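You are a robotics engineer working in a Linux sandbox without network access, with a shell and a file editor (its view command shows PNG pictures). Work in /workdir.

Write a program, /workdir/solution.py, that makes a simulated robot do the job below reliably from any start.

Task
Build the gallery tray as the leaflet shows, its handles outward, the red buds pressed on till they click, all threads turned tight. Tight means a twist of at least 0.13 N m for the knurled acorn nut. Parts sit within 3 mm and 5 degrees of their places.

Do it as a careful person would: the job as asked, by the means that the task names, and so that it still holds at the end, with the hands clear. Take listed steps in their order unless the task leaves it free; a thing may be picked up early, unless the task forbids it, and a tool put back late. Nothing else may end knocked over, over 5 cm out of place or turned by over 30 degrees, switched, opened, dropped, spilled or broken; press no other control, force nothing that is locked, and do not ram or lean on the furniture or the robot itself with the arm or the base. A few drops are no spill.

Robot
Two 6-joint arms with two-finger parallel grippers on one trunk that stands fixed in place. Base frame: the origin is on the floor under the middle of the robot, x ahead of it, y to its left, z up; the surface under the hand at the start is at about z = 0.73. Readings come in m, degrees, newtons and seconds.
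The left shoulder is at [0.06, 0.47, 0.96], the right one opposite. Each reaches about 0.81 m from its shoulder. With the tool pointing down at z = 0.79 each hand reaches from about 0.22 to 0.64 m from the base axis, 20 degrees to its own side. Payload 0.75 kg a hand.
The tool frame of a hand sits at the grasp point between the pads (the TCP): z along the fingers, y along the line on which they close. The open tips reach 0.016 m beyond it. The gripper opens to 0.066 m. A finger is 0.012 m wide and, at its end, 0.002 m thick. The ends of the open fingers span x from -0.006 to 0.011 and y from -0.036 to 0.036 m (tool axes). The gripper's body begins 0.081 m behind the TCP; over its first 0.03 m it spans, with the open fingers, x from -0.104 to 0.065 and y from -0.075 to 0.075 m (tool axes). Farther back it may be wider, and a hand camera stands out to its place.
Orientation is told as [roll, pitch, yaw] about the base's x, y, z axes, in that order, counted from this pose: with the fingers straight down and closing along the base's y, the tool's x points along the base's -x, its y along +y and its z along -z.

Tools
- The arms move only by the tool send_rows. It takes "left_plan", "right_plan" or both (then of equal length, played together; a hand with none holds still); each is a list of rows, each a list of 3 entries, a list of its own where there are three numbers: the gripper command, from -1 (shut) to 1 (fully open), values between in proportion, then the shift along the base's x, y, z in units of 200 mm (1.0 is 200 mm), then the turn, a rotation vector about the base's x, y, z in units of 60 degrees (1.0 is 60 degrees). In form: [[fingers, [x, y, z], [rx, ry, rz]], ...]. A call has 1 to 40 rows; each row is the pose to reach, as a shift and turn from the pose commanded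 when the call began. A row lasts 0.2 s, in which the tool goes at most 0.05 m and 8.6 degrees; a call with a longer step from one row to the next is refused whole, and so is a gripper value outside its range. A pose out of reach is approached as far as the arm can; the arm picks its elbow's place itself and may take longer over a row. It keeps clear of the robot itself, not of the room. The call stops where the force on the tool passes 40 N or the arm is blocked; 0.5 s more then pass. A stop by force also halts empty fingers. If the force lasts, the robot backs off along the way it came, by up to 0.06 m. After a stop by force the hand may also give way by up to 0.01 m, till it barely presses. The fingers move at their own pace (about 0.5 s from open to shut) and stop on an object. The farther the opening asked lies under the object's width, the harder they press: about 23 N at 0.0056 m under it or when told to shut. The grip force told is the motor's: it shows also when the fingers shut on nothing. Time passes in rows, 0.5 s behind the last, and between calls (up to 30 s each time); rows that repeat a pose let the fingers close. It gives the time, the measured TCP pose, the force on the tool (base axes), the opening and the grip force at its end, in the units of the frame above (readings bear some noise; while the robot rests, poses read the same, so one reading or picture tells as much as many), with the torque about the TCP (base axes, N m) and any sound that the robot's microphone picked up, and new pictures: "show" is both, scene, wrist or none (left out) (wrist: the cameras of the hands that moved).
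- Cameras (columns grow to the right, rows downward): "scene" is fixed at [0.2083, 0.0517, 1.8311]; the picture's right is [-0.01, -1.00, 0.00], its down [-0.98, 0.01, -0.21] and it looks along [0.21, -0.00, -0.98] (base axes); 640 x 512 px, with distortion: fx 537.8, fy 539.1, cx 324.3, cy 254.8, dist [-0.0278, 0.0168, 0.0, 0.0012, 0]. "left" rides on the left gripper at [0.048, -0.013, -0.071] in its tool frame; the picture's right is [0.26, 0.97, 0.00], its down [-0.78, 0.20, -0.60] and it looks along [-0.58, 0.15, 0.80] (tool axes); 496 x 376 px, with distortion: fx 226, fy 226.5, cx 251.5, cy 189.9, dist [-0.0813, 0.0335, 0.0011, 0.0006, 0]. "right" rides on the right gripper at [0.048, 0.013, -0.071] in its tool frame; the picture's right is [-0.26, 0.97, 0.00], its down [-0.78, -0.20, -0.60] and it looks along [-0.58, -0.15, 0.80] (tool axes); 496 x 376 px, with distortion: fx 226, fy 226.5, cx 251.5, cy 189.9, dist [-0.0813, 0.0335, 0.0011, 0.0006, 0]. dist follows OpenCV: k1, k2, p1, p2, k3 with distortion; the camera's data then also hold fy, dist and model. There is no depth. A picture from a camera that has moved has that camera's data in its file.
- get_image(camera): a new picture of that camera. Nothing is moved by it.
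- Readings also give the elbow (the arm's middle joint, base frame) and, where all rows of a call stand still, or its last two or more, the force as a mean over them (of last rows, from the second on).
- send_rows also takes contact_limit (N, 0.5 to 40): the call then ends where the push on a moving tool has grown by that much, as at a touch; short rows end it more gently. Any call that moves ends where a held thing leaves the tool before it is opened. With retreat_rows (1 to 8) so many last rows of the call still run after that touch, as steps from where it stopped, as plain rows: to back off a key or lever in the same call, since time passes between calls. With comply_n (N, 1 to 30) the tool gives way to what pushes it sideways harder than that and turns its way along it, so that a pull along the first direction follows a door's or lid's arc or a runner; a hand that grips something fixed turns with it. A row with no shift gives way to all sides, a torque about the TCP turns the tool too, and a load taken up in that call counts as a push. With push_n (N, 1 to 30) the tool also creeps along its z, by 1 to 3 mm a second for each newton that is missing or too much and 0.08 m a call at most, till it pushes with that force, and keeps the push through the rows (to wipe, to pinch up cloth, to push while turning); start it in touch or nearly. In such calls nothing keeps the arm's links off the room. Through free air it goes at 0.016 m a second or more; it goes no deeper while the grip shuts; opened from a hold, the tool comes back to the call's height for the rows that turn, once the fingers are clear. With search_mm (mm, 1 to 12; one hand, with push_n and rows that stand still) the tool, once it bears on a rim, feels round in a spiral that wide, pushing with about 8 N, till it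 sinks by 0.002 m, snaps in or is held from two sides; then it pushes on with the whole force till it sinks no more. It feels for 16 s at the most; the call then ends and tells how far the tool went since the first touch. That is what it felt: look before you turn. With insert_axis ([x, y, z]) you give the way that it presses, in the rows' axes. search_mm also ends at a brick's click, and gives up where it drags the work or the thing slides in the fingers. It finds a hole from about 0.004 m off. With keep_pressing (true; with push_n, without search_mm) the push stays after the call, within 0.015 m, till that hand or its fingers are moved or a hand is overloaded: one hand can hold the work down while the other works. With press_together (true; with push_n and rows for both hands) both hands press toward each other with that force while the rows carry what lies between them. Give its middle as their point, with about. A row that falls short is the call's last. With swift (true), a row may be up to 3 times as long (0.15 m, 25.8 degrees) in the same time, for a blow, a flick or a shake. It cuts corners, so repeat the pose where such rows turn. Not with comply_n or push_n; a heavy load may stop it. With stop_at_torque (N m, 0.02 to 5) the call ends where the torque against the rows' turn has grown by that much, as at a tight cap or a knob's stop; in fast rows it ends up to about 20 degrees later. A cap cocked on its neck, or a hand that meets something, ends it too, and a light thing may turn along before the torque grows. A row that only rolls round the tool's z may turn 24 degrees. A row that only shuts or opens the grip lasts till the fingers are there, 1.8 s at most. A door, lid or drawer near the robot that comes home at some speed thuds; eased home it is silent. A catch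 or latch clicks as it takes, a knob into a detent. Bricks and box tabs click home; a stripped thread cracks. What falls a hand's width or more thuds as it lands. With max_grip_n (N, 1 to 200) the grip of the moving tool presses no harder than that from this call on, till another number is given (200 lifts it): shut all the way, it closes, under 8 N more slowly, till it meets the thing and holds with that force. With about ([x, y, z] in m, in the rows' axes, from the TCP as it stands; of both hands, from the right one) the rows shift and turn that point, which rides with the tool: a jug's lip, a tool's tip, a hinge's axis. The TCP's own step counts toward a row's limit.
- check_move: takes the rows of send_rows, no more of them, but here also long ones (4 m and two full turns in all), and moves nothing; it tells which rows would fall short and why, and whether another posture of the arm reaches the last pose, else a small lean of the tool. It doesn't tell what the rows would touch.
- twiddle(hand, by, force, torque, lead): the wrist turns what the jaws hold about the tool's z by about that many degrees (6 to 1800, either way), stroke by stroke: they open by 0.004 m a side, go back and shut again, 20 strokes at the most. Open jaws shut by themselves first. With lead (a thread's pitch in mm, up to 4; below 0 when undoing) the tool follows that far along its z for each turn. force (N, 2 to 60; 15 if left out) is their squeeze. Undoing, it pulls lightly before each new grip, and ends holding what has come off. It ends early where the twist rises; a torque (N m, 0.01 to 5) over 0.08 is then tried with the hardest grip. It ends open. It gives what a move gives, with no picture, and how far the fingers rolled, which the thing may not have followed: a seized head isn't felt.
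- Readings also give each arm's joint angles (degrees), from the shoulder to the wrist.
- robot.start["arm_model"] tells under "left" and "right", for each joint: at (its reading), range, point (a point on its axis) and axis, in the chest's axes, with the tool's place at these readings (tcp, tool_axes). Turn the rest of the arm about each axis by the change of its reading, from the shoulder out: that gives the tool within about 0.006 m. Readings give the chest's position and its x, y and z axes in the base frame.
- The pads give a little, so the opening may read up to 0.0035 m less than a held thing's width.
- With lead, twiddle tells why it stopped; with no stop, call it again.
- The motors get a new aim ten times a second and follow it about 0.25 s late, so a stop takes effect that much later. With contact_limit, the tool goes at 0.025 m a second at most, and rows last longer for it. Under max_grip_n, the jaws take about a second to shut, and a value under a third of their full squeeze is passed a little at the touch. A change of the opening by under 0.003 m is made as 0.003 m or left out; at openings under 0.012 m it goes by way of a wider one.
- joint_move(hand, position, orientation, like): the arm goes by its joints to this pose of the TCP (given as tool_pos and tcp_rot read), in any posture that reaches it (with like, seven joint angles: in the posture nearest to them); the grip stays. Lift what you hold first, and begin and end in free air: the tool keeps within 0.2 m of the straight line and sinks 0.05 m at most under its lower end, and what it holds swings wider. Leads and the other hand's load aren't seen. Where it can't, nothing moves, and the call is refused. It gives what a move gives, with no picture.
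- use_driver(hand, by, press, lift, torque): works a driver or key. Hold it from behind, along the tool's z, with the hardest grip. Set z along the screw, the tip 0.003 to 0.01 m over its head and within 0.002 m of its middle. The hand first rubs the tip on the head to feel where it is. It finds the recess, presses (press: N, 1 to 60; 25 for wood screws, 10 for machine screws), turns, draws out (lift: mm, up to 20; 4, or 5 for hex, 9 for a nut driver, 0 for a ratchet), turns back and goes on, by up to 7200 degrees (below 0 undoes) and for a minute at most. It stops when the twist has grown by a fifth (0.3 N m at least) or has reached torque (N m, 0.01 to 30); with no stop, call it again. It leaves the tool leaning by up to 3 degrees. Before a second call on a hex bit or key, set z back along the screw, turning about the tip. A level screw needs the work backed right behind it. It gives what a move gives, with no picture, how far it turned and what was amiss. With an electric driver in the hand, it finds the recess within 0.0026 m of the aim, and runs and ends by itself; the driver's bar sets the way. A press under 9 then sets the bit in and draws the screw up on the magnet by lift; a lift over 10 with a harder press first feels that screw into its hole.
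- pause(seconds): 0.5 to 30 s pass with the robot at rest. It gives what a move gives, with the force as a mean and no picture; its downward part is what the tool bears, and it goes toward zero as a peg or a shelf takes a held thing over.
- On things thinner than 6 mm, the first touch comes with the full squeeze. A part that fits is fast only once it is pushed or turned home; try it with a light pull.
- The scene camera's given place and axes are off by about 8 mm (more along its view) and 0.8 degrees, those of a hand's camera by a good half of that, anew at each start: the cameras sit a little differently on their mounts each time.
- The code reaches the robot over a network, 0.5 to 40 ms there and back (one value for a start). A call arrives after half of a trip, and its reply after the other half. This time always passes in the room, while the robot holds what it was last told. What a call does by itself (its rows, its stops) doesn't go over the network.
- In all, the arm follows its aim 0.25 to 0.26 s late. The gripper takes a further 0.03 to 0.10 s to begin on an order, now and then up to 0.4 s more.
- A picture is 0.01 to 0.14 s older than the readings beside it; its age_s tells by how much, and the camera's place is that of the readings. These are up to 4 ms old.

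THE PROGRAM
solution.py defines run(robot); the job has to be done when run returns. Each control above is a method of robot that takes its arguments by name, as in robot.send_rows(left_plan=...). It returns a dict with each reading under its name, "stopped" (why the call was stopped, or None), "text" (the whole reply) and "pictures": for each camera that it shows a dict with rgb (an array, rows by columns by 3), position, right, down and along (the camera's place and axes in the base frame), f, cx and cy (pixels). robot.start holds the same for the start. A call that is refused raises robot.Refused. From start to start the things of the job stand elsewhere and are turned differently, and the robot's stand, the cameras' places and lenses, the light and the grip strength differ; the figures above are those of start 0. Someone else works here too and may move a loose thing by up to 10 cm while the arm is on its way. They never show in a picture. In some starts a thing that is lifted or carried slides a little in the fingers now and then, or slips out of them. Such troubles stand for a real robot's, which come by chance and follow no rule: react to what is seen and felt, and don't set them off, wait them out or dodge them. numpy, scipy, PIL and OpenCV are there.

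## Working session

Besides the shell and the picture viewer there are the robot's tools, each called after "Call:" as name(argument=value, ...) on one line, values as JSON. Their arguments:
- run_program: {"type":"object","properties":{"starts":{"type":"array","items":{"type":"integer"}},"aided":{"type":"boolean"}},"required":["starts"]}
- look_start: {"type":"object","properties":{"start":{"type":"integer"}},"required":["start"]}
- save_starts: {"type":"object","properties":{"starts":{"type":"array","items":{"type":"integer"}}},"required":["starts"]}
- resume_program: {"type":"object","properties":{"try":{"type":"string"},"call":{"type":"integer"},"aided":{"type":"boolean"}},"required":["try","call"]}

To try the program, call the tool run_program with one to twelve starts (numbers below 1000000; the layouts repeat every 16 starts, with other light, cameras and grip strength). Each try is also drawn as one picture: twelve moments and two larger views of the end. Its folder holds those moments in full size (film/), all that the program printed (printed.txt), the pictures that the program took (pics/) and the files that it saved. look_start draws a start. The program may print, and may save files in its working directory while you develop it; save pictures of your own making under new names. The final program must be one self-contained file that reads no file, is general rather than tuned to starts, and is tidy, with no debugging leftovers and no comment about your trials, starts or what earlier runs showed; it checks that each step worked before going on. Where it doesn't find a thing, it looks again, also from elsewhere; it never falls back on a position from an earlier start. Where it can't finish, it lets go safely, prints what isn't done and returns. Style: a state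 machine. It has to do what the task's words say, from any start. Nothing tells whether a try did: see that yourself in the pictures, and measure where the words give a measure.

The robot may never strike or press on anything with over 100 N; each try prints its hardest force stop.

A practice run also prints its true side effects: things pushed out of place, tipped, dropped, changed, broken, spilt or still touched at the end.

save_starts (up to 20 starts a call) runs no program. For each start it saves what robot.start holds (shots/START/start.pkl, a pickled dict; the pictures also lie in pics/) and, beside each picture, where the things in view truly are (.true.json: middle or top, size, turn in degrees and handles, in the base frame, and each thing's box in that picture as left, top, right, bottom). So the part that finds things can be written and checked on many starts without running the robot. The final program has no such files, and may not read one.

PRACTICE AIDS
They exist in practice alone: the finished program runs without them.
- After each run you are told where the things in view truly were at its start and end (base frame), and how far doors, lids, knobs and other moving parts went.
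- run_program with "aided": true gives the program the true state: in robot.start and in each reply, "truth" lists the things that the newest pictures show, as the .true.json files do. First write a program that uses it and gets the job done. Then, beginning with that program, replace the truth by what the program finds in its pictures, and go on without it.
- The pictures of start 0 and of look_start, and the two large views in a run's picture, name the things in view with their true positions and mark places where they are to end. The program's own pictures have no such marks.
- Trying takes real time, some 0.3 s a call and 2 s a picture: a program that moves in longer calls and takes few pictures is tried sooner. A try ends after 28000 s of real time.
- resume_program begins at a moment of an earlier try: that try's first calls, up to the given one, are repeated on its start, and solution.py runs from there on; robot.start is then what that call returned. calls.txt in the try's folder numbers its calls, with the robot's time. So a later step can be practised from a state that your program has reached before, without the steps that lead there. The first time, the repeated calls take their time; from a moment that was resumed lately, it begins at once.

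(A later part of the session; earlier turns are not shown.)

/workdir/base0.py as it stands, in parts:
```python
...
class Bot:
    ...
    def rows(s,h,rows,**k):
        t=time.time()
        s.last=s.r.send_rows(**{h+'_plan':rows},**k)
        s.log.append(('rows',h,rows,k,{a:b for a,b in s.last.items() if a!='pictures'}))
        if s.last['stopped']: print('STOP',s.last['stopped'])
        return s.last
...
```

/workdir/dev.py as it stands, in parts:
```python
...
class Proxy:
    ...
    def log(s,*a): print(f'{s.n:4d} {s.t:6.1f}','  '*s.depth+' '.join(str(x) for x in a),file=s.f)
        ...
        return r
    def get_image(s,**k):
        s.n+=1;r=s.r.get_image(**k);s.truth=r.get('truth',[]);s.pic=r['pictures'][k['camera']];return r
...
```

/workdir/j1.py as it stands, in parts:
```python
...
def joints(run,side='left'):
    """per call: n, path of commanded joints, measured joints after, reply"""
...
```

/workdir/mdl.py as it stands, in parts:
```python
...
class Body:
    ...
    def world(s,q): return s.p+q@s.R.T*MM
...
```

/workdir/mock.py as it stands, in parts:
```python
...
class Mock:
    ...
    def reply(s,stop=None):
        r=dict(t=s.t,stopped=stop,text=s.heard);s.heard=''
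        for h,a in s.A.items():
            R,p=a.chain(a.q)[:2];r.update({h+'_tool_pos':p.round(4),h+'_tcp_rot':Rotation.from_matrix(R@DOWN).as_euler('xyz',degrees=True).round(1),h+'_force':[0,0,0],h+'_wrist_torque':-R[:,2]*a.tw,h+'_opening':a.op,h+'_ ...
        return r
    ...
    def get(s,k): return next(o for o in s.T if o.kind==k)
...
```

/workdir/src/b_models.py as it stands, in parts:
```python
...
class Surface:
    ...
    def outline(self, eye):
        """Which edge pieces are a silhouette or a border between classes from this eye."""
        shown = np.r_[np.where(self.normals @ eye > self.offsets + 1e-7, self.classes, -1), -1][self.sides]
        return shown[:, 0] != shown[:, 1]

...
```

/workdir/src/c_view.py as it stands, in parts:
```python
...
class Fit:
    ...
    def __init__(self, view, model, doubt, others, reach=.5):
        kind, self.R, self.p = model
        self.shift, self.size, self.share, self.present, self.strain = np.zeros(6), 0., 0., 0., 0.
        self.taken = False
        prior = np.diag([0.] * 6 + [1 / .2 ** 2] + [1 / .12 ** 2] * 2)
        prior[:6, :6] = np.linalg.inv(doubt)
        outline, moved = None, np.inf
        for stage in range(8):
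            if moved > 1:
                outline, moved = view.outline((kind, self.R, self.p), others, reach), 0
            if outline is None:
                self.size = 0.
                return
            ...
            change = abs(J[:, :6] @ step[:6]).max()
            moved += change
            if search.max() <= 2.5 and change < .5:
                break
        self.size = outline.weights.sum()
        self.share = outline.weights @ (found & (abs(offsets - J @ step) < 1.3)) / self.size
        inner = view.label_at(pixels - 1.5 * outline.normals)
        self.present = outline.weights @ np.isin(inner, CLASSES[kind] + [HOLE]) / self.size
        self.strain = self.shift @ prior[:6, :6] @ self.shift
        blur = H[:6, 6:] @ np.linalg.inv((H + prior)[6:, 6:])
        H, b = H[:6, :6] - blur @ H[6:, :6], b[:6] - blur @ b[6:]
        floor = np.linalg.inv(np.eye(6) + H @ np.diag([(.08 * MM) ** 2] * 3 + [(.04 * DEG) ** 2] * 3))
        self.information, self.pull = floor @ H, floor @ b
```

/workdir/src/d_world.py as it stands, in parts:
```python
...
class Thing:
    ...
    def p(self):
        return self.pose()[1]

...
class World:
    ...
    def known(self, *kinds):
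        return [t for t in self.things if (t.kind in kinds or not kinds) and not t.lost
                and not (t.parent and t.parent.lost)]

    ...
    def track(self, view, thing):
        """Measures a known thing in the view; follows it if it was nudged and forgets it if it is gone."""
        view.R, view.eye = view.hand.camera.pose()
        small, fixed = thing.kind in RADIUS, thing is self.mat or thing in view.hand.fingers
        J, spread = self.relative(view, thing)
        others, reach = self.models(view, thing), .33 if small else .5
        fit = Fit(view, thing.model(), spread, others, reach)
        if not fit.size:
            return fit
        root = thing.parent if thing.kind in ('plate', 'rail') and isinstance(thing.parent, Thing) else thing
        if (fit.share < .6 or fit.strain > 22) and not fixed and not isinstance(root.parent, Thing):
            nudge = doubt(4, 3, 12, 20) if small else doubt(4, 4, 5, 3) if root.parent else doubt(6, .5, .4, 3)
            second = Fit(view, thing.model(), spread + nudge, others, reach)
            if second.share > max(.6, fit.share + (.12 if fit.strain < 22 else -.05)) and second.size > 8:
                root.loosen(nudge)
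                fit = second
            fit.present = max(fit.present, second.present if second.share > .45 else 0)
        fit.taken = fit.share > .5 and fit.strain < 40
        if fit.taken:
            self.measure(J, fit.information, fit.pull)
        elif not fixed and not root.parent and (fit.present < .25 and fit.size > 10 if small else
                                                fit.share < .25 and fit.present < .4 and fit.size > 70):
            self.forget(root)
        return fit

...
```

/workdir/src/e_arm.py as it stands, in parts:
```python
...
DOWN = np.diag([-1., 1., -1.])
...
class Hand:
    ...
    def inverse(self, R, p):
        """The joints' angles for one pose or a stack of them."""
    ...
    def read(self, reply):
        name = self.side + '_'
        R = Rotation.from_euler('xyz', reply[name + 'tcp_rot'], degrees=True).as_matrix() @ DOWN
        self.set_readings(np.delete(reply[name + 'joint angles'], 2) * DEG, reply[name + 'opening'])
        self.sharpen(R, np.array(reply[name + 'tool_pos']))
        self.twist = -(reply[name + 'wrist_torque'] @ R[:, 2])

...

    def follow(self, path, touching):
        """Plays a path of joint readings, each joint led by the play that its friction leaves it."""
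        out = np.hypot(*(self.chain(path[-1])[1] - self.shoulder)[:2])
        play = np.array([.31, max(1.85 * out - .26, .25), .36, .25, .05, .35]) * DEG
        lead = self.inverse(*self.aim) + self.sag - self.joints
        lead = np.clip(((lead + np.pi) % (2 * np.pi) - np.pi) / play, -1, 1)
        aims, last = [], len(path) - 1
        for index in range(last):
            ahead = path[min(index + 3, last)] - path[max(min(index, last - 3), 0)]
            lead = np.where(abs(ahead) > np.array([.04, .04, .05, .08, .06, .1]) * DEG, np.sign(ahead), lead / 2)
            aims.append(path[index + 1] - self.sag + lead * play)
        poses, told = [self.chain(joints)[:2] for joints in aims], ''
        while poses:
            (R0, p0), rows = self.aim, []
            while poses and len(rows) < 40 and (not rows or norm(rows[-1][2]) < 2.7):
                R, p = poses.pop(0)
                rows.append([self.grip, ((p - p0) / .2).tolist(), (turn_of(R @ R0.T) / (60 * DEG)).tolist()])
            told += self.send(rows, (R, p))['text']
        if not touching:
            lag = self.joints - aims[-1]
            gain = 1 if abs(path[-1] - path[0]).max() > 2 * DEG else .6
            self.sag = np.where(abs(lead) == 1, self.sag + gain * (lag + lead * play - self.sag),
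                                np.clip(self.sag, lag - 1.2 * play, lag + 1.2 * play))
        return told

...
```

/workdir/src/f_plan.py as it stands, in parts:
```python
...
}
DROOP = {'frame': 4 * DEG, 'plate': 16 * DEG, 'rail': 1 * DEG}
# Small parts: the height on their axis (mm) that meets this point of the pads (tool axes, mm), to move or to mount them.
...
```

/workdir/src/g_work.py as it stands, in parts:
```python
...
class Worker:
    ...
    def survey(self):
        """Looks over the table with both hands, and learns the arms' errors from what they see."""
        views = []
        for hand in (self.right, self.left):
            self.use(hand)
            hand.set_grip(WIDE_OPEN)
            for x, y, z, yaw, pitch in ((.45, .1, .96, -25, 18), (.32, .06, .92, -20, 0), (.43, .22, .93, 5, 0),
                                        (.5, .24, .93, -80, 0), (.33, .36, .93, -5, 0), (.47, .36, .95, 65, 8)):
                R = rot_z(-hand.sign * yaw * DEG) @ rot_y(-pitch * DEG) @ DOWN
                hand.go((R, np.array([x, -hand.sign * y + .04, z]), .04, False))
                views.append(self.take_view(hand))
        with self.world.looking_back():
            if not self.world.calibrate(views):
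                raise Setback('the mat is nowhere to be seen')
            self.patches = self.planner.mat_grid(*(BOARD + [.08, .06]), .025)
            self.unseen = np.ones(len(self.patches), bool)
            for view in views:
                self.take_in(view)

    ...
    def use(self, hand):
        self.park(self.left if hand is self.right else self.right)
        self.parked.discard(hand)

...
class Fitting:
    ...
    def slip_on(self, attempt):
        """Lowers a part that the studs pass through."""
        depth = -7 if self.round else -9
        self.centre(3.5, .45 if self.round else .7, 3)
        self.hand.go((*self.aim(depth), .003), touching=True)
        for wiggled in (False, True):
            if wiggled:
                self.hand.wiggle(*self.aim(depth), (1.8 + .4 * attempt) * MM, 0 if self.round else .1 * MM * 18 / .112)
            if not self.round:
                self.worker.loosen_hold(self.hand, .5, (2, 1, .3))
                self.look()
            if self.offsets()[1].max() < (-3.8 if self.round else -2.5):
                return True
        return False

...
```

```bash
cd /workdir && cat train.py l4.py lab.py; ls ds | wc -l; du -sh ds; ls v | head -80
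```

```text
import os;os.environ['OMP_NUM_THREADS']=os.environ['OPENBLAS_NUM_THREADS']='1'
import numpy as np,cv2,glob,pickle,sys,time,scipy.sparse as sp,multiprocessing as mp
from numpy.lib.stride_tricks import as_strided
cv2.setNumThreads(0);NC=23;S=160;CH=(24,40,56,72);DN=(1,1,1,3);UPN=(1,2,2)
def cols(x,k,st):
    pad=(k-st)//2
    if pad: x=np.pad(x,((pad,pad),(pad,pad),(0,0)))
    h,w,c=x.shape;h=(h-k)//st+1;w=(w-k)//st+1;s=x.strides
    return as_strided(x,(h,w,k,k*c),(s[0]*st,s[1]*st,s[0],s[2])).reshape(h*w,-1),h,w
def shapes():
    L=[(4,3,CH[0])]
    for l,c in enumerate(CH): L+=[(2,CH[l-1],c)]*(l>0)+[(3,c,c)]*DN[l]
    for l in(2,1,0): L+=[(1,CH[l+1],CH[l])]+[(3,CH[l],CH[l])]*UPN[l]
    return L+[(1,CH[0],32),(1,32,NC)]
SH=shapes()
def net(Wt,img,loss=None):
    it=iter(range(len(SH)));G=[None]*len(SH);tape=[]
    def conv(x,relu=True):
        i=next(it);k,ci,co=SH[i];W=Wt[i];st=2 if k%2==0 else 1;C,h,w=cols(np.maximum(x,0) if relu else x,k,st);y=C@W[:-1];y+=W[-1]
        def back(d):
            d2=d.reshape(-1,co);G[i]=np.vstack([C.T@d2,np.ones(len(d2),'f4')@d2])
            if not relu: return
            if k==3: e=(cols(d,3,1)[0]@W[:-1].reshape(9,ci,co)[::-1].transpose(0,2,1).reshape(-1,ci)).reshape(x.shape)
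            else: e=(d2@W[:-1].T).reshape(h,w,k,k*ci).transpose(0,2,1,3).reshape(x.shape)
            e*=x>0;return e
        if loss: tape.append(back)
        return y.reshape(h,w,co)
    x=conv(img,False);sk=[]
    for l in range(4):
        if l: x=conv(x)
        for _ in range(DN[l]): x=x+conv(x)
        sk.append(x)
    for l in(2,1,0):
        x=conv(x).repeat(2,0).repeat(2,1)+sk[l]
        for _ in range(UPN[l]): x=x+conv(x)
    y=conv(conv(x))
    if not loss: return y
    val,d=loss(y);d=tape.pop()(d);d=tape.pop()(d);ds=[]
    for l in(0,1,2):
        for _ in range(UPN[l]): d=d+tape.pop()(d)
        ds.append(d);d=tape.pop()(d[::2,::2]+d[1::2,::2]+d[::2,1::2]+d[1::2,1::2])
    for l in(3,2,1,0):
        if l<3: d=d+ds[l]
        for _ in range(DN[l]): d=d+tape.pop()(d)
        d=tape.pop()(d)
    return val,G
def infer(Wt,rgb): return net(Wt,np.pad(rgb,((0,8),(0,0),(0,0)),'edge').astype('f4')/64-1.7)[:188]
GROUPS=[(13,14),(15,16),(17,18,19),(20,21),(10,11,12)]
def index(files):
    C=[[] for g in GROUPS]
    for f in files:
        a=np.load(f);L=a[...,3]
        for g,out in zip(GROUPS,C):
            m=np.isin(L,g);m|=(L==22)&(cv2.dilate(m.astype('u1'),np.ones((15,15)))>0);n,cc,st,_=cv2.connectedComponentsWithStats(m.astype('u1'))
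            for i in range(1,n):
                x,y,w,h,ar=st[i]
                if ar<330 or x<3 or y<3 or x+w>493 or y+h>373: continue
                mm=(cc[y-3:y+h+3,x-3:x+w+3]==i).astype('u1');p=a[y-3:y+h+3,x-3:x+w+3]
                if np.isin(p[...,3][cv2.dilate(mm,np.ones((5,5)))>mm],(0,2)).mean()>.97: out.append((p.copy(),mm))
    return C
def crop(rng,files,cut):
    a=np.load(files[rng.integers(len(files))]);L=a[...,3].copy();im=a[...,:3].copy();u=rng.random()
    pick=(L>12)&(L<22) if u<.45 else (L==5) if u<.55 else (L>2)&(L<255)&(L!=6) if u<.85 else L<255
    k=np.flatnonzero(pick[::2,::2]);k=k[rng.integers(len(k))] if len(k) else rng.integers(188*248);c=np.array([k%248,k//248])*2.+rng.uniform(-50,50,2)
    z=np.exp(rng.uniform(-.3,.5)) if rng.random()<.6 else 1.;c=np.clip(c,60/z,[496-60/z,376-60/z])
    if rng.random()<PASTE:
        for _ in range(rng.integers(1,5)):
            C=cut[rng.choice(5,p=[.3,.2,.22,.18,.1])];p,m=C[rng.integers(len(C))];s=np.exp(rng.uniform(-.2,.45));A=cv2.getRotationMatrix2D((m.shape[1]/2,m.shape[0]/2),rng.uniform(0,360),s);r=int(max(m.shape)*s*.72)+1
            at=(c+rng.uniform(-65,65,2)/z).astype(int);x0,y0=np.clip(at-r,0,[495,375]);x1,y1=np.clip(at+r,[x0+1,y0+1],[496,376]);A[:,2]+=at-[x0,y0]-np.array(m.shape[::-1])/2;sz=(x1-x0,y1-y0)
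            al=cv2.warpAffine(m.astype('f4'),A,sz);sl=np.s_[y0:y1,x0:x1]
            if rng.random()<.6: al*=(L[sl]!=1)&(L[sl]!=255)
            near=cv2.distanceTransformWithLabels(1-m,2,3,labelType=cv2.DIST_LABEL_PIXEL)[1];pl=p[...,3][m>0][near-1];L[sl]=np.where(al>.5,cv2.warpAffine(pl,A,sz,flags=0,borderMode=1),L[sl])
            al=cv2.GaussianBlur(al,(0,0),rng.uniform(.4,.8))[...,None];im[sl]=im[sl]*(1-al)+np.minimum(cv2.warpAffine(p[...,:3].copy(),A,sz,flags=2,borderMode=1)*rng.uniform(.7,1.15),255)*al
    A=cv2.getRotationMatrix2D(tuple(c),rng.uniform(0,360) if rng.random()<.5 else rng.normal()*8,z);A[:,2]+=S/2-.5-c
    if rng.random()<.5: A[0]*=-1;A[0,2]+=S-1
    x=cv2.warpAffine(im,A,(S,S),flags=cv2.INTER_CUBIC,borderMode=cv2.BORDER_REPLICATE).astype('f4')/255
    if rng.random()<.3: x=cv2.GaussianBlur(x,(0,0),rng.uniform(.4,1.))
    g=x@np.full((3,1),1/3,'f4');x=g+(x-g)*np.float32(np.exp(rng.normal()*.13));x=cv2.pow(np.maximum(x,0),float(np.exp(rng.normal()*.12)))*np.exp(rng.normal()*.18+rng.normal(size=3)*.05).astype('f4')
    x+=rng.standard_normal((S,S,3),'f4')*np.float32(rng.random()**2*.025);x=np.clip(x,0,1)*np.float32(255/64)-np.float32(1.7)
    r=int(S*.72/z);x0,y0=np.maximum(c.astype(int)-r,0);Ls=L[y0:int(c[1])+r,x0:int(c[0])+r];K=np.ones((7,7),'u1');Lp=np.where((Ls==255),0,Ls).astype('u1');hi=cv2.dilate(Lp,K)
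    w=(1+(hi!=cv2.erode(Lp,K))*(3+4*(hi>2))+3*((hi>9)|(hi==5)))*(Ls!=255);k=np.flatnonzero(rng.random(w.shape,'f4')<w*(.035*z*z))
    uv=np.c_[k%w.shape[1]+x0,k//w.shape[1]+y0]@A[:,:2].T+A[:,2];q=(uv-.5)/2;ok=((q>=0)&(q<S/2-1)).all(1);q=q[ok];t=Ls.ravel()[k[ok]];i=q.astype(int);f=(q-i).astype('f4');n=len(t);b=i[:,1]*(S//2)+i[:,0]
    B=sp.csr_matrix((np.c_[(1-f[:,0])*(1-f[:,1]),f[:,0]*(1-f[:,1]),(1-f[:,0])*f[:,1],f[:,0]*f[:,1]].ravel(),np.c_[b,b+1,b+S//2,b+S//2+1].ravel(),np.arange(n+1)*4),(n,(S//2)**2))
    def loss(y):
        l=B@y.reshape(-1,NC);l-=l.max(1,keepdims=True);p=np.exp(np.maximum(l,-30));p/=p.sum(1,keepdims=True);pt=p[np.arange(n),t].copy();p[np.arange(n),t]-=1
        p*=(pt/(pt+ROB))[:,None]/2500;return np.array([-np.log(pt+1e-3).sum(),n,(pt>.5).sum()]),np.ascontiguousarray(B.T@p).reshape(y.shape)
    return x,loss
def ns(G):
    X=G/(np.linalg.norm(G)+1e-9);T=X.shape[0]>X.shape[1];X=X.T if T else X
    for _ in range(5): A=X@X.T;X=3.4445*X+(-4.775*A+2.0315*A@A)@X
    return X.T if T else X
def grads(rng,W,files,cut,n):
    tot=0;Gs=None
    for _ in range(n):
        x,loss=crop(rng,files,cut);v,G=net(W,x,loss);tot=tot+v;Gs=G if Gs is None else [a+b for a,b in zip(Gs,G)]
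    return tot,Gs
def worker(conn,files,cut,n):
    global ROB
    rng=np.random.default_rng()
    while True: W,ROB=conn.recv();conn.send(grads(rng,W,files,cut,n))
if __name__=='__main__':
    out,mins,lr,procs,PASTE=sys.argv[1],float(sys.argv[2]),float(sys.argv[3]),int(sys.argv[4]),float(sys.argv[5]);rng=np.random.default_rng();files=sorted(glob.glob('ds/*.npy'));cut=index(files[::1+len(files)//1500]);print(len(files),[len(c) for c in cut],flush=True)
    W=pickle.load(open(sys.argv[6],'rb')) if len(sys.argv)>6 else [np.vstack([rng.normal(size=(k*k*a,b))*(.7 if k==3 else 1.2)/np.sqrt(k*k*a),np.zeros(b)]).astype('f4') for k,a,b in SH];N=12//procs;conn=None;warm=len(sys.argv)>6
    if procs>1: conn,c2=mp.Pipe();mp.Process(target=worker,args=(c2,files,cut,N),daemon=True).start()
    m=[0*w for w in W];v=[0*w+1e-12 for w in W];t0=time.time();step=0;acc=0;last=0
    while (f:=(time.time()-t0)/60/mins)<1:
        step+=1;ROB=np.float32(.004 if f>.15 or warm else 1e-20)
        if conn: conn.send((W,ROB))
        tot,G=grads(rng,W,files,cut,N)
        if conn: t2,G2=conn.recv();tot=tot+t2;G=[a+b for a,b in zip(G,G2)]
        acc=acc+tot;e=lr*min(step/50,1,(1-f)/.7+.01);gn=np.sqrt(sum((g*g).sum() for g in G));avg=gn if step==1 else .98*avg+.02*min(gn,2*avg);sc=min(1,1.5*avg/gn)
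        for i,(w,g) in enumerate(zip(W,G)):
            g=g*np.float32(sc);m[i]=.9*m[i]+.1*g;v[i]=.99*v[i]+.01*g*g;u=m[i]/(np.sqrt(v[i]/(1-.99**step))+1e-9)*.4
            if i<len(W)-1: u[:-1]=ns(.9*m[i][:-1]+.1*g[:-1])
            w*=np.float32(1-e*.01);w-=np.float32(e)*u
        if f>last+.05: last=f;print(step,round(f,2),(acc[[0,2]]/acc[1]).round(4),flush=True);acc=0;pickle.dump(W,open(out,'wb'))
    pickle.dump(W,open(out,'wb'));print('done',step)
from l1 import *
from scipy.optimize import minimize
def red(c):
    g=c.rgb.astype('f4')+8;return (g[...,0]>1.55*g[...,1])&(g[...,0]>60)&(abs(g[...,1]-g[...,2])<.16*g[...,1]+3)
def fixbud(P,o):
    ce=o.p+o.R[:,2]*.01;V=[c for c in best_views(P,ce,o.views,12) if c.q[0]>.55][:8];D=[]
    for c in V:
        u=c.proj(ce);r=226/((ce-c.c)@c.R[:,2])*.022;v,w=np.mgrid[-1:1:30j,-1:1:30j];uv=np.stack([u[0]+w*r,u[1]+v*r],-1).astype('f4')
        m=cv2.remap(cv2.morphologyEx(red(c).astype('u1'),cv2.MORPH_CLOSE,np.ones((5,5))).astype('f4'),uv,None,cv2.INTER_LINEAR).ravel()
        if m.mean()>.04: D.append((c.c,unit(c.rays(uv.reshape(-1,2))),m))
    if not D: return 0
    def pose(x,t): R=turn(level(x[2])*t);return R,np.r_[ce[:2]+x[:2]*.01,ce[2]+x[3]*.01]-R[:,2]*.01
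    def cost(x,t):
        T=[('bud',*pose(x,t))];s=0
        for e,r,m in D: a=cast(M,T,e,r)[2]>=0;s+=(a*m).sum()/np.maximum(a,m).sum()
        return -s/len(D)+x[3]**2*.5
    x0=minimize(lambda x:cost(np.r_[x,0,0],.8),[0,0],method='Nelder-Mead',options=dict(initial_simplex=[[0,0],[.3,0],[0,.3]],maxfev=25)).x
    C=sorted([(cost(np.r_[x0,a,0],t),a,t) for a,t in [(a*DEG,90*DEG) for a in range(0,360,20)]+[(0,0)]])[:3];best=(0,)
    for _,a,t in C:
        x=np.r_[x0,a,0];r=minimize(lambda x:cost(x[:4],x[4]),np.r_[x,t],method='Nelder-Mead',options=dict(initial_simplex=np.r_[x,t]+np.r_[np.zeros((1,5)),np.diag([.1,.1,.2,.05,.1])],maxfev=90))
        if r.fun<best[0]: best=(r.fun,r.x)
    o.R,o.p=pose(best[1][:4],best[1][4]);o.R0,o.p0=o.R.copy(),o.p.copy();print('   bud',round(best[0],2),round(best[1][4]/DEG),round(ce[2]+best[1][3]*.01,4),len(D));return -best[0]
def finish(M,c,T,nb,bad=()):
    """label with ignore regions; T includes fingers at the end; nb = number of non-finger things"""
    r=allrays(c)@c.R.T;d,L,W=[a.reshape(376,496) for a in cast(M,T,c.c,r)];L=L.astype('u1');tip=(L==FINGER)&(((c.c+r.reshape(376,496,3)*d[...,None]-T[-1][2])@T[-1][1][:,2])>-.012)
    near=cv2.dilate(tip.astype('u1'),np.ones((13,13)))>0;rear=cv2.dilate(((L==FINGER)&~tip).astype('u1'),np.ones((9,9)))>0
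    held=(d<.125)&(L!=FINGER)&(W>=0)
    for i in bad:
        m=(W==i).astype('u1')
        if T[i][0] in('mat','plate','frame','rail'): m=cv2.morphologyEx(m,cv2.MORPH_GRADIENT,np.ones((3,3)))
        L[(cv2.dilate(m,np.ones((15,15)))>0)&(L!=FINGER)]=255
    L[(c.fm==1)&(~near|rear)&(L!=FINGER)]=255;L[(c.fm==2)&(~near|rear)&~held]=FINGER;L[(c.fm==2)&(~near|rear)&held]=255
    L[(L==FINGER)&(c.rgb.max(2)>120)&(cv2.erode((L==FINGER).astype('u1'),np.ones((5,5)))>0)&(c.rgb.max(2).astype(int)-c.rgb.min(2)>40)]=255
    return L,W
def tight(M,c,T,idx,sp=.0006,sr=.004):
    prep(c);T=list(T);q={}
    for Lw in(2.5,1.5):
        for i,Pl,n,k,K in samples(M,c,T,idx,c.fm):
            kind,R,p=T[i]
            if len(Pl)<4: continue
            Pw=Pl@R.T+p;off,w=match(c,Pw,n,Lw);q[i]=(((w>0)&(abs(off)<.9)).mean(),len(w));w=w/(1+(off/(.35*Lw))**2);g=grad(c,Pw,n);J=np.c_[g,np.cross(Pw-p,g)]
            x=np.linalg.solve(J.T@(J*w[:,None])*.5+np.diag(np.r_[[1/sp]*3,[1/(sr if kind in('mat','frame','plate','rail') else .03)]*3]**2),J.T@(w*off)*.5);T[i]=(kind,turn(x[3:])@R,p+x[:3])
    drop(c);return T,q
def store(name,c,L):
    os.makedirs('ds',exist_ok=True);np.save(f'ds/{name}.npy',np.dstack([c.rgb,L]))
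if __name__=='__main__':
  for f in sys.argv[1:]:
    P,Is=pickle.load(open(f,'rb'));run=f[3:-4]
    for o in Is:
        o.bad=False
        if o.kind=='bud': o.bad=fixbud(P,o)<.72;o.sr=.02
    ba(P,Is,(2,1.5));save(run,P,Is);n=0
    for c in P:
        if c.q[0]<.45 or c.q[1]<50: continue
        Ob,T=scene(c,Is);T,q=tight(M,c,T,range(len(Ob)))
        bad=[i for i,o in enumerate(Ob) if o.bad or q.get(i,(1,0))[0]<{'mat':.3,'plate':.3,'frame':.4,'baluster':.42}.get(o.kind,.5)]
        L,W=finish(M,c,T,len(Ob),bad);r=cv2.erode((red(c)&(c.rgb[...,0]>2*c.rgb[...,1].astype(int))&((L==MAT)|(L==OTHER))).astype('u1'),np.ones((3,3)));L[(cv2.dilate(r,np.ones((9,9)))>0)&(L!=FINGER)&(L!=BUD_SIDE)]=255
        store(f'{run}_{c.i}',c,L);n+=1
    print(run,n,flush=True)
from shp import *
import pickle,g0,efit,mdl,time
from efit import prep,drop,match,grad,edge_at
PAL=np.array([[0,0,0],[60,60,60],[0,90,0],[255,220,150],[160,120,60],[255,0,255],[120,40,40],[255,140,0],[255,255,0],[150,150,0],[180,220,255],[70,100,160],[0,200,200],[0,0,255],[255,255,255],[255,170,200],[150,70,120],[0,255,0],[0,140,90],[200,255,120],[255,0,0],[130,0,60],[90,0,160]],'u1')
def fing(c):
    Rt=c.R@c.he[0].T;pt=c.c-Rt@c.he[1];w=c.st[c.name+'_opening']/2
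    return [('finger+',Rt,pt+Rt[:,1]*w),('finger-',Rt,pt-Rt[:,1]*w)]
_R={}
def allrays(c):
    k=(tuple(c.f),tuple(c.pp))
    if k not in _R:
        if len(_R)>3: _R.clear()
        v,u=np.mgrid[:376,:496];_R[k]=unit(c.rays(np.c_[u.ravel(),v.ravel()])@c.R)
    return _R[k]
_F={}
def fmask(c):
    """0 free, 1 unsure, 2 finger"""
    w=round(c.st[c.name+'_opening']*2000)/2000;k=(tuple(c.he[1]),w)
    if k not in _F:
        if len(_F)>60: _F.clear()
        r=allrays(c).reshape(376,496,3)[1::3,1::3];sh=r.shape[:2];r=(r.reshape(-1,3)@c.he[0].T).astype('f4');out=[]
        for grow in(1.5,-1.):
            m=np.zeros(len(r),bool)
            for s in(1,-1):
                sol=mdl.Finger(s,grow);o=((c.he[1]-[0,s*w/2,0])*1e3).astype('f4');t0,t1=mdl.span(sol,o,r);t0=np.maximum(t0,0);j=np.flatnonzero(t1>t0)
                t=t0[j,None]+(t1-t0)[j,None]*(np.arange(60,dtype='f4')+.5)/60;m[j]|=(sol.sdf(o+t[...,None].astype('f4')*r[j,None])<0).any(1)
            out.append(cv2.resize(m.reshape(sh).astype('u1'),None,fx=3,fy=3,interpolation=0))
        out=[np.pad(o,((0,1),(0,1)),'edge') for o in out];K=np.ones((5,5),'u1')
        _F[k]=cv2.dilate(out[0],K)+cv2.erode(out[1],K)
    return _F[k]
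def samples(M,c,things,idx,fm=None):
    """visible outline samples of things[idx]: list of (local points, normals, weights, keep-mask data)"""
    out=[];U=[]
    for i in idx:
        kind,R,p=things[i];Pl,S,K=outline(M,kind,R,p,c.c);P=Pl@R.T+p;Q=(P-c.c)@c.R;uv=c.pc(Q);t=c.proj(P+S@R.T*.01)-uv;s=np.linalg.norm(t,axis=1)+1e-9
        ok=(Q[:,2]>.02)&(Q[:,2]<.6)&(np.hypot(Q[:,0],Q[:,1])<1.7*Q[:,2])&(uv[:,0]>2)&(uv[:,0]<493)&(uv[:,1]>2)&(uv[:,1]<373)
        ok&=np.diff(np.r_[0,np.floor(np.cumsum(np.minimum(s*100/2.5,1)*ok))])>0;k=np.flatnonzero(ok)
        if fm is not None: k=k[fm[uv[k,1].astype(int),uv[k,0].astype(int)]==0]
        n=np.c_[t[k,1],-t[k,0]]/s[k,None];out.append((i,k,Pl[k],n,np.linalg.norm(Q[k],axis=1),K));U.append(np.stack([uv[k]-.6*n,uv[k]+.6*n],1))
    U=np.concatenate(U)
    if not len(U): return [(i,Pl,n,k,K) for i,k,Pl,n,d,K in out]
    D,C,W=[a.reshape(-1,2) for a in cast(M,things,c.c,unit(c.rays(U.reshape(-1,2))))];j=0;res=[]
    for i,k,Pl,n,d,K in out:
        s=slice(j,j+len(k));j+=len(k);ok=(C[s,0]!=C[s,1])&(W[s]==i).any(1)&(D[s].min(1)>d-.004);res.append((i,Pl[ok],n[ok],k[ok],K))
    return res
def label(M,c,things):
    r=allrays(c)@c.R.T;d,cl,w=cast(M,things+fing(c),c.c,r);return cl.reshape(376,496).astype('u1'),d.reshape(376,496),w.reshape(376,496)
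def overlay(c,L,s=2):
    im=cv2.resize(c.rgb,None,fx=s,fy=s,interpolation=cv2.INTER_CUBIC);L=cv2.resize(L,None,fx=s,fy=s,interpolation=0)
    e=np.zeros(L.shape,bool);e[1:]|=L[1:]!=L[:-1];e[:,1:]|=L[:,1:]!=L[:,:-1];im[e]=(0,255,255);return im[...,::-1]
896
641M	ds
003_start0.pkl
004_start16.pkl
004_start17.pkl
004_start18.pkl
004_start19.pkl
005_start20.pkl
005_start21.pkl
005_start22.pkl
005_start23.pkl
005_start24.pkl
005_start25.pkl
005_start26.pkl
005_start27.pkl
005_start28.pkl
005_start29.pkl
005_start30.pkl
005_start31.pkl
G.pkl
L003_start0.pkl
L004_start16.pkl
L004_start17.pkl
L004_start18.pkl
L004_start19.pkl
L005_start20.pkl
L005_start21.pkl
L005_start22.pkl
L005_start23.pkl
L005_start24.pkl
L005_start25.pkl
L005_start26.pkl
L005_start27.pkl
L005_start28.pkl
L005_start29.pkl
L005_start30.pkl
L005_start31.pkl
a.png
a.txt
arm.pkl
b.png
b.txt
ba.pkl
c.png
current
lay.pkl
m.png
off.pkl
t4a.txt
t4b.txt
tr1.txt
w1.pkl
```

View /workdir/v/m.png

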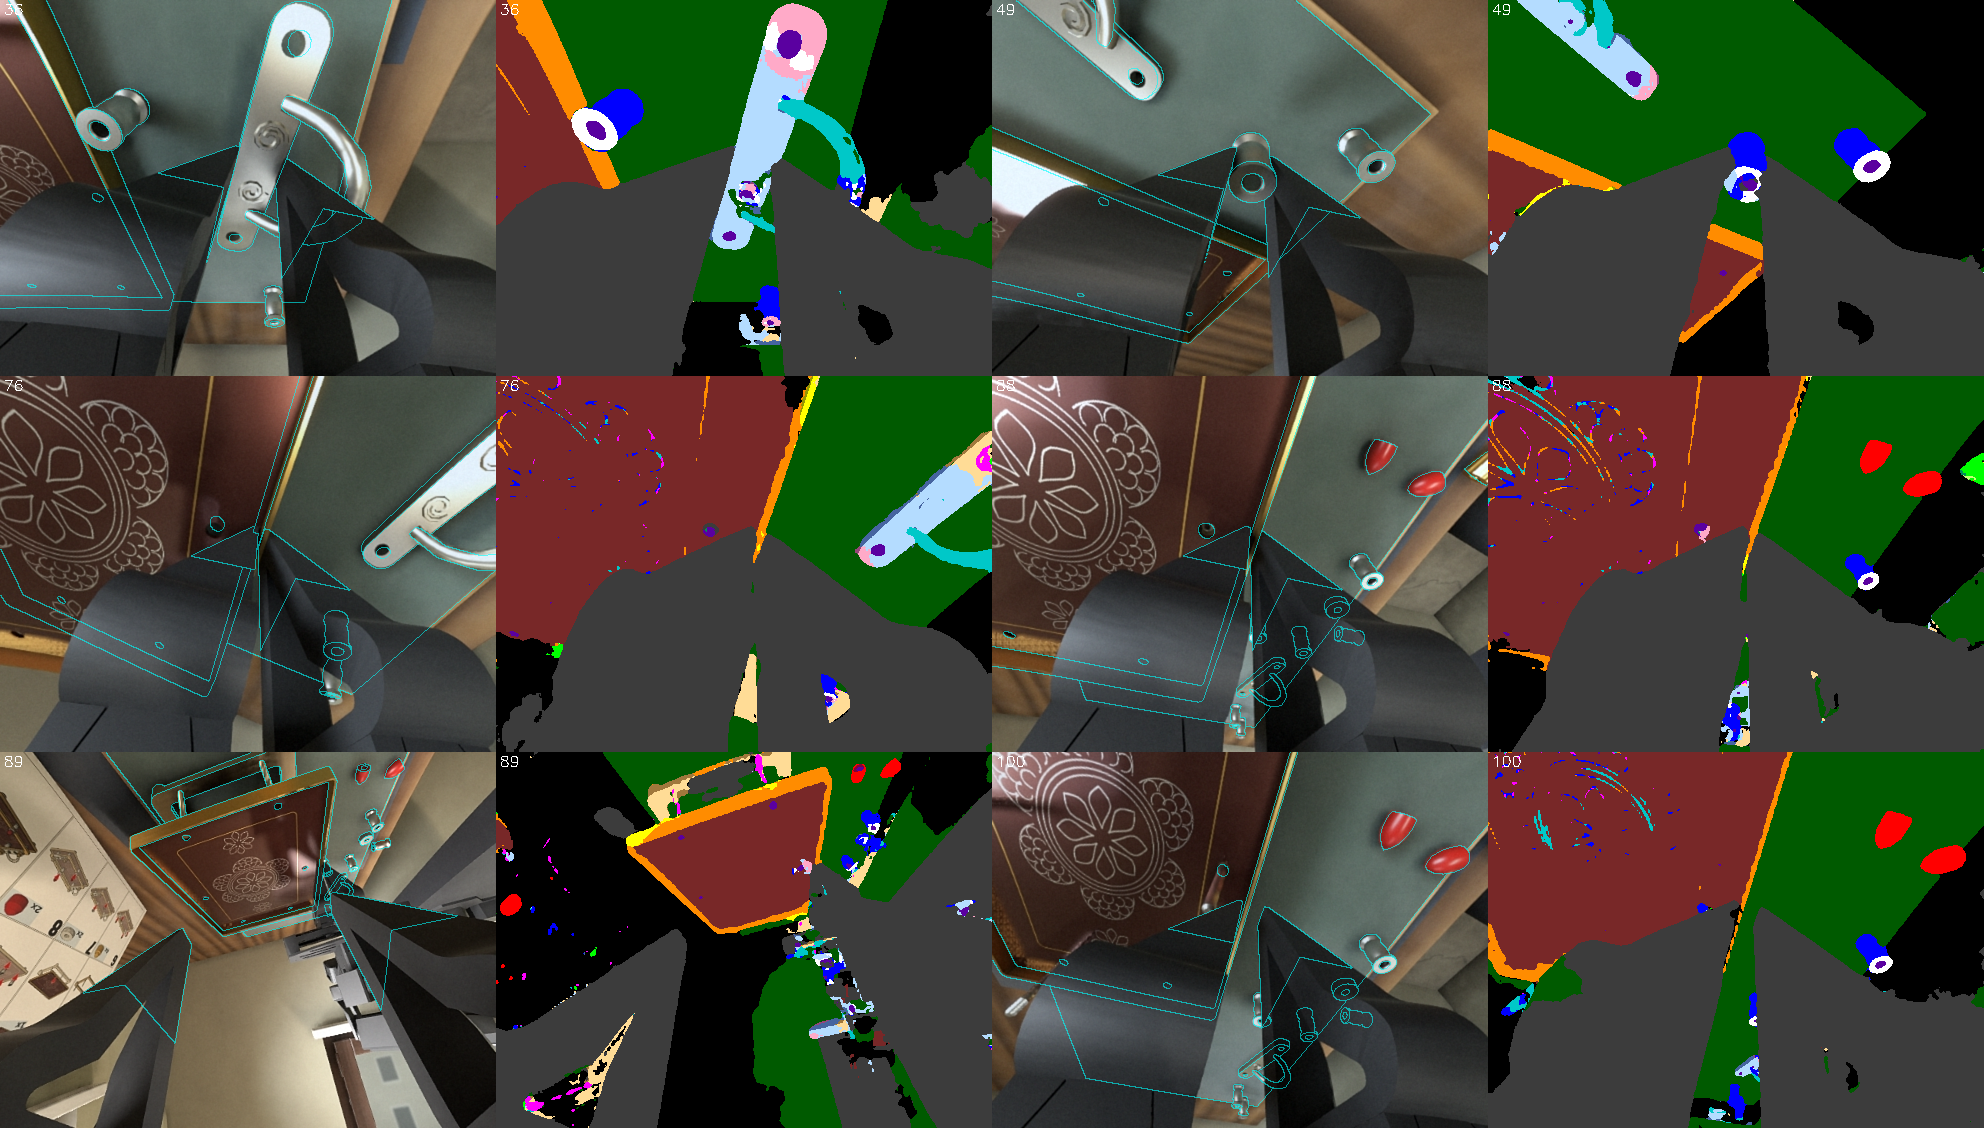

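```bash
cd /workdir && cat j1.py; sed -n 1,75p mock.py | cut -c1-260; cat g0.py; grep -n "def match" -A22 efit.py | cut -c1-240
```

```text
from dev import *
import types
def joints(run,side='left'):
    """per call: n, path of commanded joints, measured joints after, reply"""
    R=pickle.load(open(f'runs/{run}/rows.pkl','rb'));h=object.__new__(Hand);h.side,h.sign=side,-1 if side=='left' else 1;h.shoulder=np.array([.06,-h.sign*.47,.96]);h.fingers=[]
    job=pickle.load(open(sorted(glob.glob(f'runs/{run}/ck/*.pkl'))[0],'rb'))[0];aim=getattr(job.worker,side).aim;q=getattr(job.worker,side).joints;out=[]
    for n,k,r in R:
        if side+'_plan' not in k: continue
        P=[(turn(np.array(x[2])*60*DEG)@aim[0],aim[1]+np.array(x[1])*.2) for x in k[side+'_plan']];Q=np.array([h.inverse(*p) for p in [aim]+P]);h.read(r)
        out.append((n,Q,q,h.joints.copy(),r,k));q=h.joints.copy();aim=h.chain(h.joints)[:2] if r['stopped'] else P[-1]
    return out
import glob
if __name__=='__main__':
    np.set_printoptions(precision=2,formatter={'float':lambda x:'%6.2f'%x})
    for n,Q,q0,q1,r,k in joints(sys.argv[1]):
        if int(sys.argv[2])<=n<=int(sys.argv[3]): print(n,'%2d'%(len(Q)-1),'dcmd',(Q[-1]-Q[0])/DEG,'dq',(q1-q0)/DEG,'c-q',(Q[-1]-q1)/DEG)
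"""kinematic stand-in for the simulator"""
import dev,core,sys,os,pickle,types
from dev import *
from scipy.spatial import cKDTree
MOUNT={s:(camera_pose(dict(right=[.26*g,.97,0],down=[-.78,.2*g,-.6],along=[-.58,.15*g,.8],position=[0,0,0]))[0],np.array([.048,-.013*g,-.071])) for s,g in(('left',1),('right',-1))}
class Seg:
    def __call__(s,rgb):
        L=rgb[...,0];o=np.zeros((188,248,23),'f4')
        for c in np.unique(L): o[...,c]=9*cv2.GaussianBlur(cv2.resize((L==c).astype('f4'),(248,188),interpolation=cv2.INTER_AREA),(0,0),.4)
        return o-np.arange(23,dtype='f4')*1e-4
core.Segmenter=Seg
class Obj:
    def __init__(s,kind,R,p): s.kind,s.R,s.p,s.by,s.on,s.turned,s.snap=kind,R,p,None,None,0,False
    def cloud(s): return CLOUDS[s.kind]@s.R.T+s.p
class Arm:
    chain,inverse=Hand.chain,Hand.inverse
class Mock:
    Refused=type('Refused',(Exception,),{})
    def __init__(s,n,seed=0):
        s.rng=np.random.default_rng(seed);O=pickle.load(open('/workdir/v/off.pkl','rb'));s.T=[Obj(*x) for x in pickle.load(open('/workdir/v/lay.pkl','rb'))[n]];s.A={};s.t=0;s.told=set();s.heard=''
        for h,g in(('left',-1),('right',1)):
            a=s.A[h]=Arm();a.side,a.sign,a.shoulder=h,g,np.array([.06,-g*.47,.96]);a.off,a.he=O[16+(n+seed)%16,h];a.cmd=DOWN,np.array([.35,-g*.16,1.]);a.q=a.inverse(*a.cmd);a.op=.066;a.held=None;a.tw=0
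        s.start=dict(s.reply(),pictures={h:s.picture(h) for h in s.A})
    def dump(s): return s.T,s.A,s.t
    def true(s,a): R,p=a.chain(a.q+a.off[:6])[:2];return R,p+a.off[6:]
    def reply(s,stop=None):
        r=dict(t=s.t,stopped=stop,text=s.heard);s.heard=''
        for h,a in s.A.items():
            R,p=a.chain(a.q)[:2];r.update({h+'_tool_pos':p.round(4),h+'_tcp_rot':Rotation.from_matrix(R@DOWN).as_euler('xyz',degrees=True).round(1),h+'_force':[0,0,0],h+'_wrist_torque':-R[:,2]*a.tw,h+'_opening':a.op,h+'_joint angles':np.insert(a.q/DEG,2,0).rou
        return r
    def picture(s,h):
        a=s.A[h];R,p=a.chain(a.q)[:2];Rc,pc=R@MOUNT[h][0],p+R@MOUNT[h][1];pic=dict(position=pc,right=Rc[:,0],down=Rc[:,1],along=Rc[:,2],f=226.,fy=226.5,cx=251.5,cy=189.9,dist=np.array([-.0813,.0335,.0011,.0006,0]))
        if not hasattr(s,'rays'):
            v=types.SimpleNamespace(focal=[226,226.5],centre=[251.5,189.9],lens=pic['dist'],R=np.eye(3));y,x=np.mgrid[:376,:496];s.rays=View.rays(v,np.c_[x.ravel(),y.ravel()])
        R,p=s.true(a);M=[(o.kind,o.R,o.p) for o in s.T]+[('finger+',R,p+R[:,1]*a.op/2),('finger-',R,p-R[:,1]*a.op/2)]
        L=cast(M,p+R@a.he[1],s.rays@(R@a.he[0]).T)[1].reshape(376,496).astype('u1');return dict(pic,rgb=np.dstack([L,L*11,L*50]))
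    def get_image(s,camera):
        s.t+=.3;return dict(pictures={camera:s.picture(camera)},truth=[dict(name=NAME[o.kind],centre=o.p+o.R@((CLOUDS[o.kind].min(0)+CLOUDS[o.kind].max(0))/2),tilt=tilt_of(o.R)/DEG) for o in s.T[1:]])
    def get(s,k): return next(o for o in s.T if o.kind==k)
    def say(s,key,*a):
        if key not in s.told: s.told.add(key);dev.PX.log('MOCK',*a);print('  MOCK',dev.PX.n,*a)
    def floor(s,p): m=s.T[0];return np.where((abs((p-m.p)@m.R)[...,:2]<BOARD).all(-1),.74,.73)
    def stack(s,k):
        return 22+sum({'plate':2.2,'baluster':29.9,'rail':8,'handle':8,'rosette':8}.get(o.kind,0) for o in s.T if o.on is not None and k in o.on and not o.by)
    def studs(s,o):
        F=s.get('frame');H={'plate':STUDS,'rail':STUDS,'handle':[(0,45),(0,-45)]}.get(o.kind,[(0,0)]);H=np.c_[H,np.zeros(len(H))]*MM
        if o.kind in('baluster','rosette') and o.R[2,2]<0: H[:,2]=HEIGHT[o.kind]
        h=(H@o.R.T+o.p-F.p)@F.R/MM;d=np.linalg.norm(h[:,None,:2]-np.array(STUDS),axis=2);return d.argmin(1),d.min(1),h[:,2]
    def block(s,a):
        """how far the held thing must be raised"""
        o=a.held
        if o.kind!='frame':
            k,d,z=s.studs(o);top=np.where(k<4,78,75.6)
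            if o.on is None and d.max()<(8 if o.kind in RADIUS else 12):
                if (z>top-.1).all(): return 0
                if d.max()>1.1: return (top-z).max()*MM
                o.on=set(k);dev.PX.log('MOCK on',d.round(2))
            if o.on is not None:
                if (z>top+1).all(): o.on=None;return 0
                low=max(s.stack(j) for j in k)
                if o.kind=='nut': low=76-min(o.turned/360,6)
                if o.kind=='bud' and not o.snap:
                    if z[0]<top[0]-14: o.snap=True;s.heard='heard: snap'
                    else: low=top[0]-3
                return max((low-z).max(),0)*MM
        c=o.cloud();return max((s.floor(c)-c[:,2]).max()-.0005,0)
    def carry(s,a):
        o=a.held;R,p=s.true(a);old=o.R,o.p;o.R,o.p=R@o.own[0],p+R@o.own[1]
        if o.kind in DROOP and o.droop<DROOP[o.kind]:
            pad=p+R@TIP;want=np.clip((pad[2]-o.z0)/.15,0,DROOP[o.kind])
            if want>o.droop: S=turn(unit(np.cross(UP,o.p-pad))*(want-o.droop));o.droop=want;o.R,o.p=S@o.R,pad+S@(o.p-pad);o.own=R.T@o.R,(o.p-p)@R
    def fingers(s,a,g):
        want=(g+1)/2*.066;R,p=s.true(a)
        if a.held and want>a.op:
            o=a.held;a.held=o.by=None;F=s.get('frame')
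import numpy as np, cv2, pickle
from scipy.spatial.transform import Rotation as Rot
from base0 import rpy2R
def rv(w): return cv2.Rodrigues(np.asarray(w,float))[0]
def Rz(d): return rv([0,0,np.radians(d)])
class Cam:
    def __init__(s,p):
        R=np.c_[p['right'],p['down'],p['along']];u,_,v=np.linalg.svd(R);s.R=u@v;s.c=np.array(p['position'],float)
        s.f=np.array([p['f'],p['fy']]);s.pp=np.array([p['cx'],p['cy']]);s.d=np.array(p['dist']);s.rgb=p['rgb']
        s.R0=s.R.copy();s.c0=s.c.copy()
    def pc(s,Q):
        z=np.maximum(Q[...,2],1e-3);x=Q[...,0]/z;y=Q[...,1]/z;r2=np.minimum(x*x+y*y,4);k1,k2,p1,p2,k3=s.d
        g=1+r2*(k1+r2*k2)
        return np.stack([x*g+2*p1*x*y+p2*(r2+2*x*x),y*g+p1*(r2+2*y*y)+2*p2*x*y],-1)*s.f+s.pp
    def proj(s,P): return s.pc((P-s.c)@s.R)
    def rays(s,uv):
        K=np.array([[s.f[0],0,s.pp[0]],[0,s.f[1],s.pp[1]],[0,0,1]])
        n=cv2.undistortPointsIter(np.asarray(uv,float).reshape(-1,1,2),K,s.d,None,None,(3,20,1e-8)).reshape(-1,2)
        return np.c_[n,np.ones(len(n))]@s.R.T
    def hit(s,uv,z):
        d=s.rays(uv);return s.c+d*((z-s.c[2])/d[:,2])[:,None]
def pics(run):
    out=[]
    for e in pickle.load(open(f'runs/{run}/log.pkl','rb')):
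        if e[0]=='pic':
            c=Cam(e[3]['pictures'][e[1]]);c.name=e[1];c.truth=e[3].get('truth');c.st=e[4];c.tag=e[2];out.append(c)
    return out
def ortho(c,z,x0,x1,y0,y1,res):
    X,Y=np.meshgrid(np.arange(x1,x0,-res),np.arange(y1,y0,-res),indexing='ij')
    uv=c.proj(np.stack([X,Y,X*0+z],-1)).astype('f4')
    return cv2.remap(c.rgb,uv[...,0],uv[...,1],cv2.INTER_CUBIC)
22:def match(c,P,n,L):
23-    uv=c.proj(P);o=np.arange(-L-1,L+1.01,.5)
24-    e=edge_at(c,uv[:,None]+o[None,:,None]*n[:,None],n[:,None])
25-    pk=(e[:,1:-1]>=e[:,:-2])&(e[:,1:-1]>e[:,2:])&(e[:,1:-1]>.008)
26-    sc=pk*np.minimum(e[:,1:-1],.05)**.7*np.exp(-.5*(o[1:-1]/(L*.6))**2)
27-    j=sc.argmax(1)+1;i=np.arange(len(P));a,b,d=e[i,j-1],e[i,j],e[i,j+1]
28-    off=o[j]+.25*(a-d)/np.minimum(a-2*b+d,-1e-9)
29-    ok=sc.max(1)>0
30-    return np.where(ok,off,0),ok*np.minimum(b/.03,1)
31-def grad(c,P,n):
32-    uv=c.proj(P);return np.stack([((c.proj(P+e*1e-5)-uv)*n).sum(1)/1e-5 for e in np.eye(3)],1)
33-def gather(M,c,bodies,occ,gap=3.):
34-    V=[visible(M,c,b,occ,gap) for b in bodies]
35-    return np.concatenate([v[1] for v in V]),np.concatenate([v[2] for v in V]),np.concatenate([np.full(len(v[0]),i) for i,v in enumerate(V)]),V
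36-def fit_cam(M,c,bodies,occ,Ls=(4,3,2,1.5),sp=.008,sr=.1):
37-    prep(c);c1,R1=c.c.copy(),c.R.copy()
38-    for it,L in enumerate(Ls):
39-        if it in(0,2): P,n,_,_=gather(M,c,bodies,occ(c))
40-        if len(P)<10: return 0,0
41-        off,w=match(c,P,n,L);g=grad(c,P,n);J=-np.c_[g,np.cross(P-c.c,g)];x=np.zeros(6)
42-        pr=np.r_[[1/sp]*3,[1/sr]*3];x0=np.r_[c1-c.c,Rot.from_matrix(R1@c.R.T).as_rotvec()]
43-        for k in range(4):
44-            r=off-J@x;ww=w/(1+(r/(L*.3))**2)
```

```bash
cd /workdir && python - <<'E'
import re
def sub(f,a,b,n=1):
    s=open(f).read();assert s.count(a)>=1,(f,a);open(f,'w').write(s.replace(a,b) if n==0 else s.replace(a,b,n))
sub('src/e_arm.py','''    def follow(self, path, touching):''','''    def begin(self, R, p):
        """A first move, by the joints, after which the commanded pose is known."""
        angles = Rotation.from_matrix(R @ DOWN).as_euler('xyz', degrees=True)
        posture = np.insert(self.inverse(R, p) / DEG, 2, 0)
        try:
            self.read(self.robot.joint_move(hand=self.side, position=p.tolist(), orientation=angles.tolist(),
                                            like=posture.tolist()))
            self.aim = R, p
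        except self.robot.Refused as refusal:
            print(f'The {self.side} arm starts from where it is: {refusal}')

    def follow(self, path, touching):''')
sub('src/g_work.py','''        views = []
        for hand in (self.right, self.left):
            self.use(hand)''','''        views = []
        for hand in self.world.hands:
            hand.begin(DOWN, np.array([.33, .04 - hand.sign * .3, .98]))
        for hand in (self.right, self.left):
            self.use(hand)''')
sub('src/c_view.py','''        self.taken = False
''','''        self.bare, self.taken = 0., False
''')
sub('src/c_view.py','''        self.strain = self.shift @ prior''','''        self.bare = outline.weights @ np.isin(inner, (OTHER, MAT)) / self.size
        self.strain = self.shift @ prior''')
sub('src/d_world.py','fit.share < .25 and fit.present < .4 and fit.size > 70','fit.share < .25 and fit.bare > .55 and fit.size > 70')
sub('src/b_models.py','XXXX','XXXX') if 0 else 0
sub('src/f_plan.py',"'plate': 16 * DEG","'plate': 14.5 * DEG")
sub('src/g_work.py','0 if self.round else .1 * MM * 18 / .112','0 if self.round else .9 * DEG')
sub('dev.py','''    def get_image(s,**k):''','''    def joint_move(s,**k):
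        s.n+=1;r=s.r.joint_move(**k);s.t=r['t'];s.last=r;s.log('joint_move',k['hand'],r['stopped'],r[k['hand']+'_tool_pos'],r[k['hand']+'_tcp_rot']);s.rows.append((s.n,k,{a:b for a,b in r.items() if a not in('pictures','truth','text')}));return r
    def get_image(s,**k):''')
sub('j1.py',"        if side+'_plan' not in k: continue","        if k.get('hand')==side: h.read(r);q=h.joints.copy();aim=Rotation.from_euler('xyz',k['orientation'],degrees=True).as_matrix()@DOWN,np.array(k['position'])\n        if side+'_plan' not in k: continue")
sub('mock.py',"    def get(s,k):","    def joint_move(s,hand,position,orientation,like):\n        a=s.A[hand];a.cmd=Rotation.from_euler('xyz',orientation,degrees=True).as_matrix()@DOWN,np.array(position);a.q=a.inverse(*a.cmd);return s.reply()\n    def get(s,k):")
E
python build.py && echo '{"setbacks":2,"until":["make_room"]}' > cfg.json
```

```text
419189 v/w1.pkl
```

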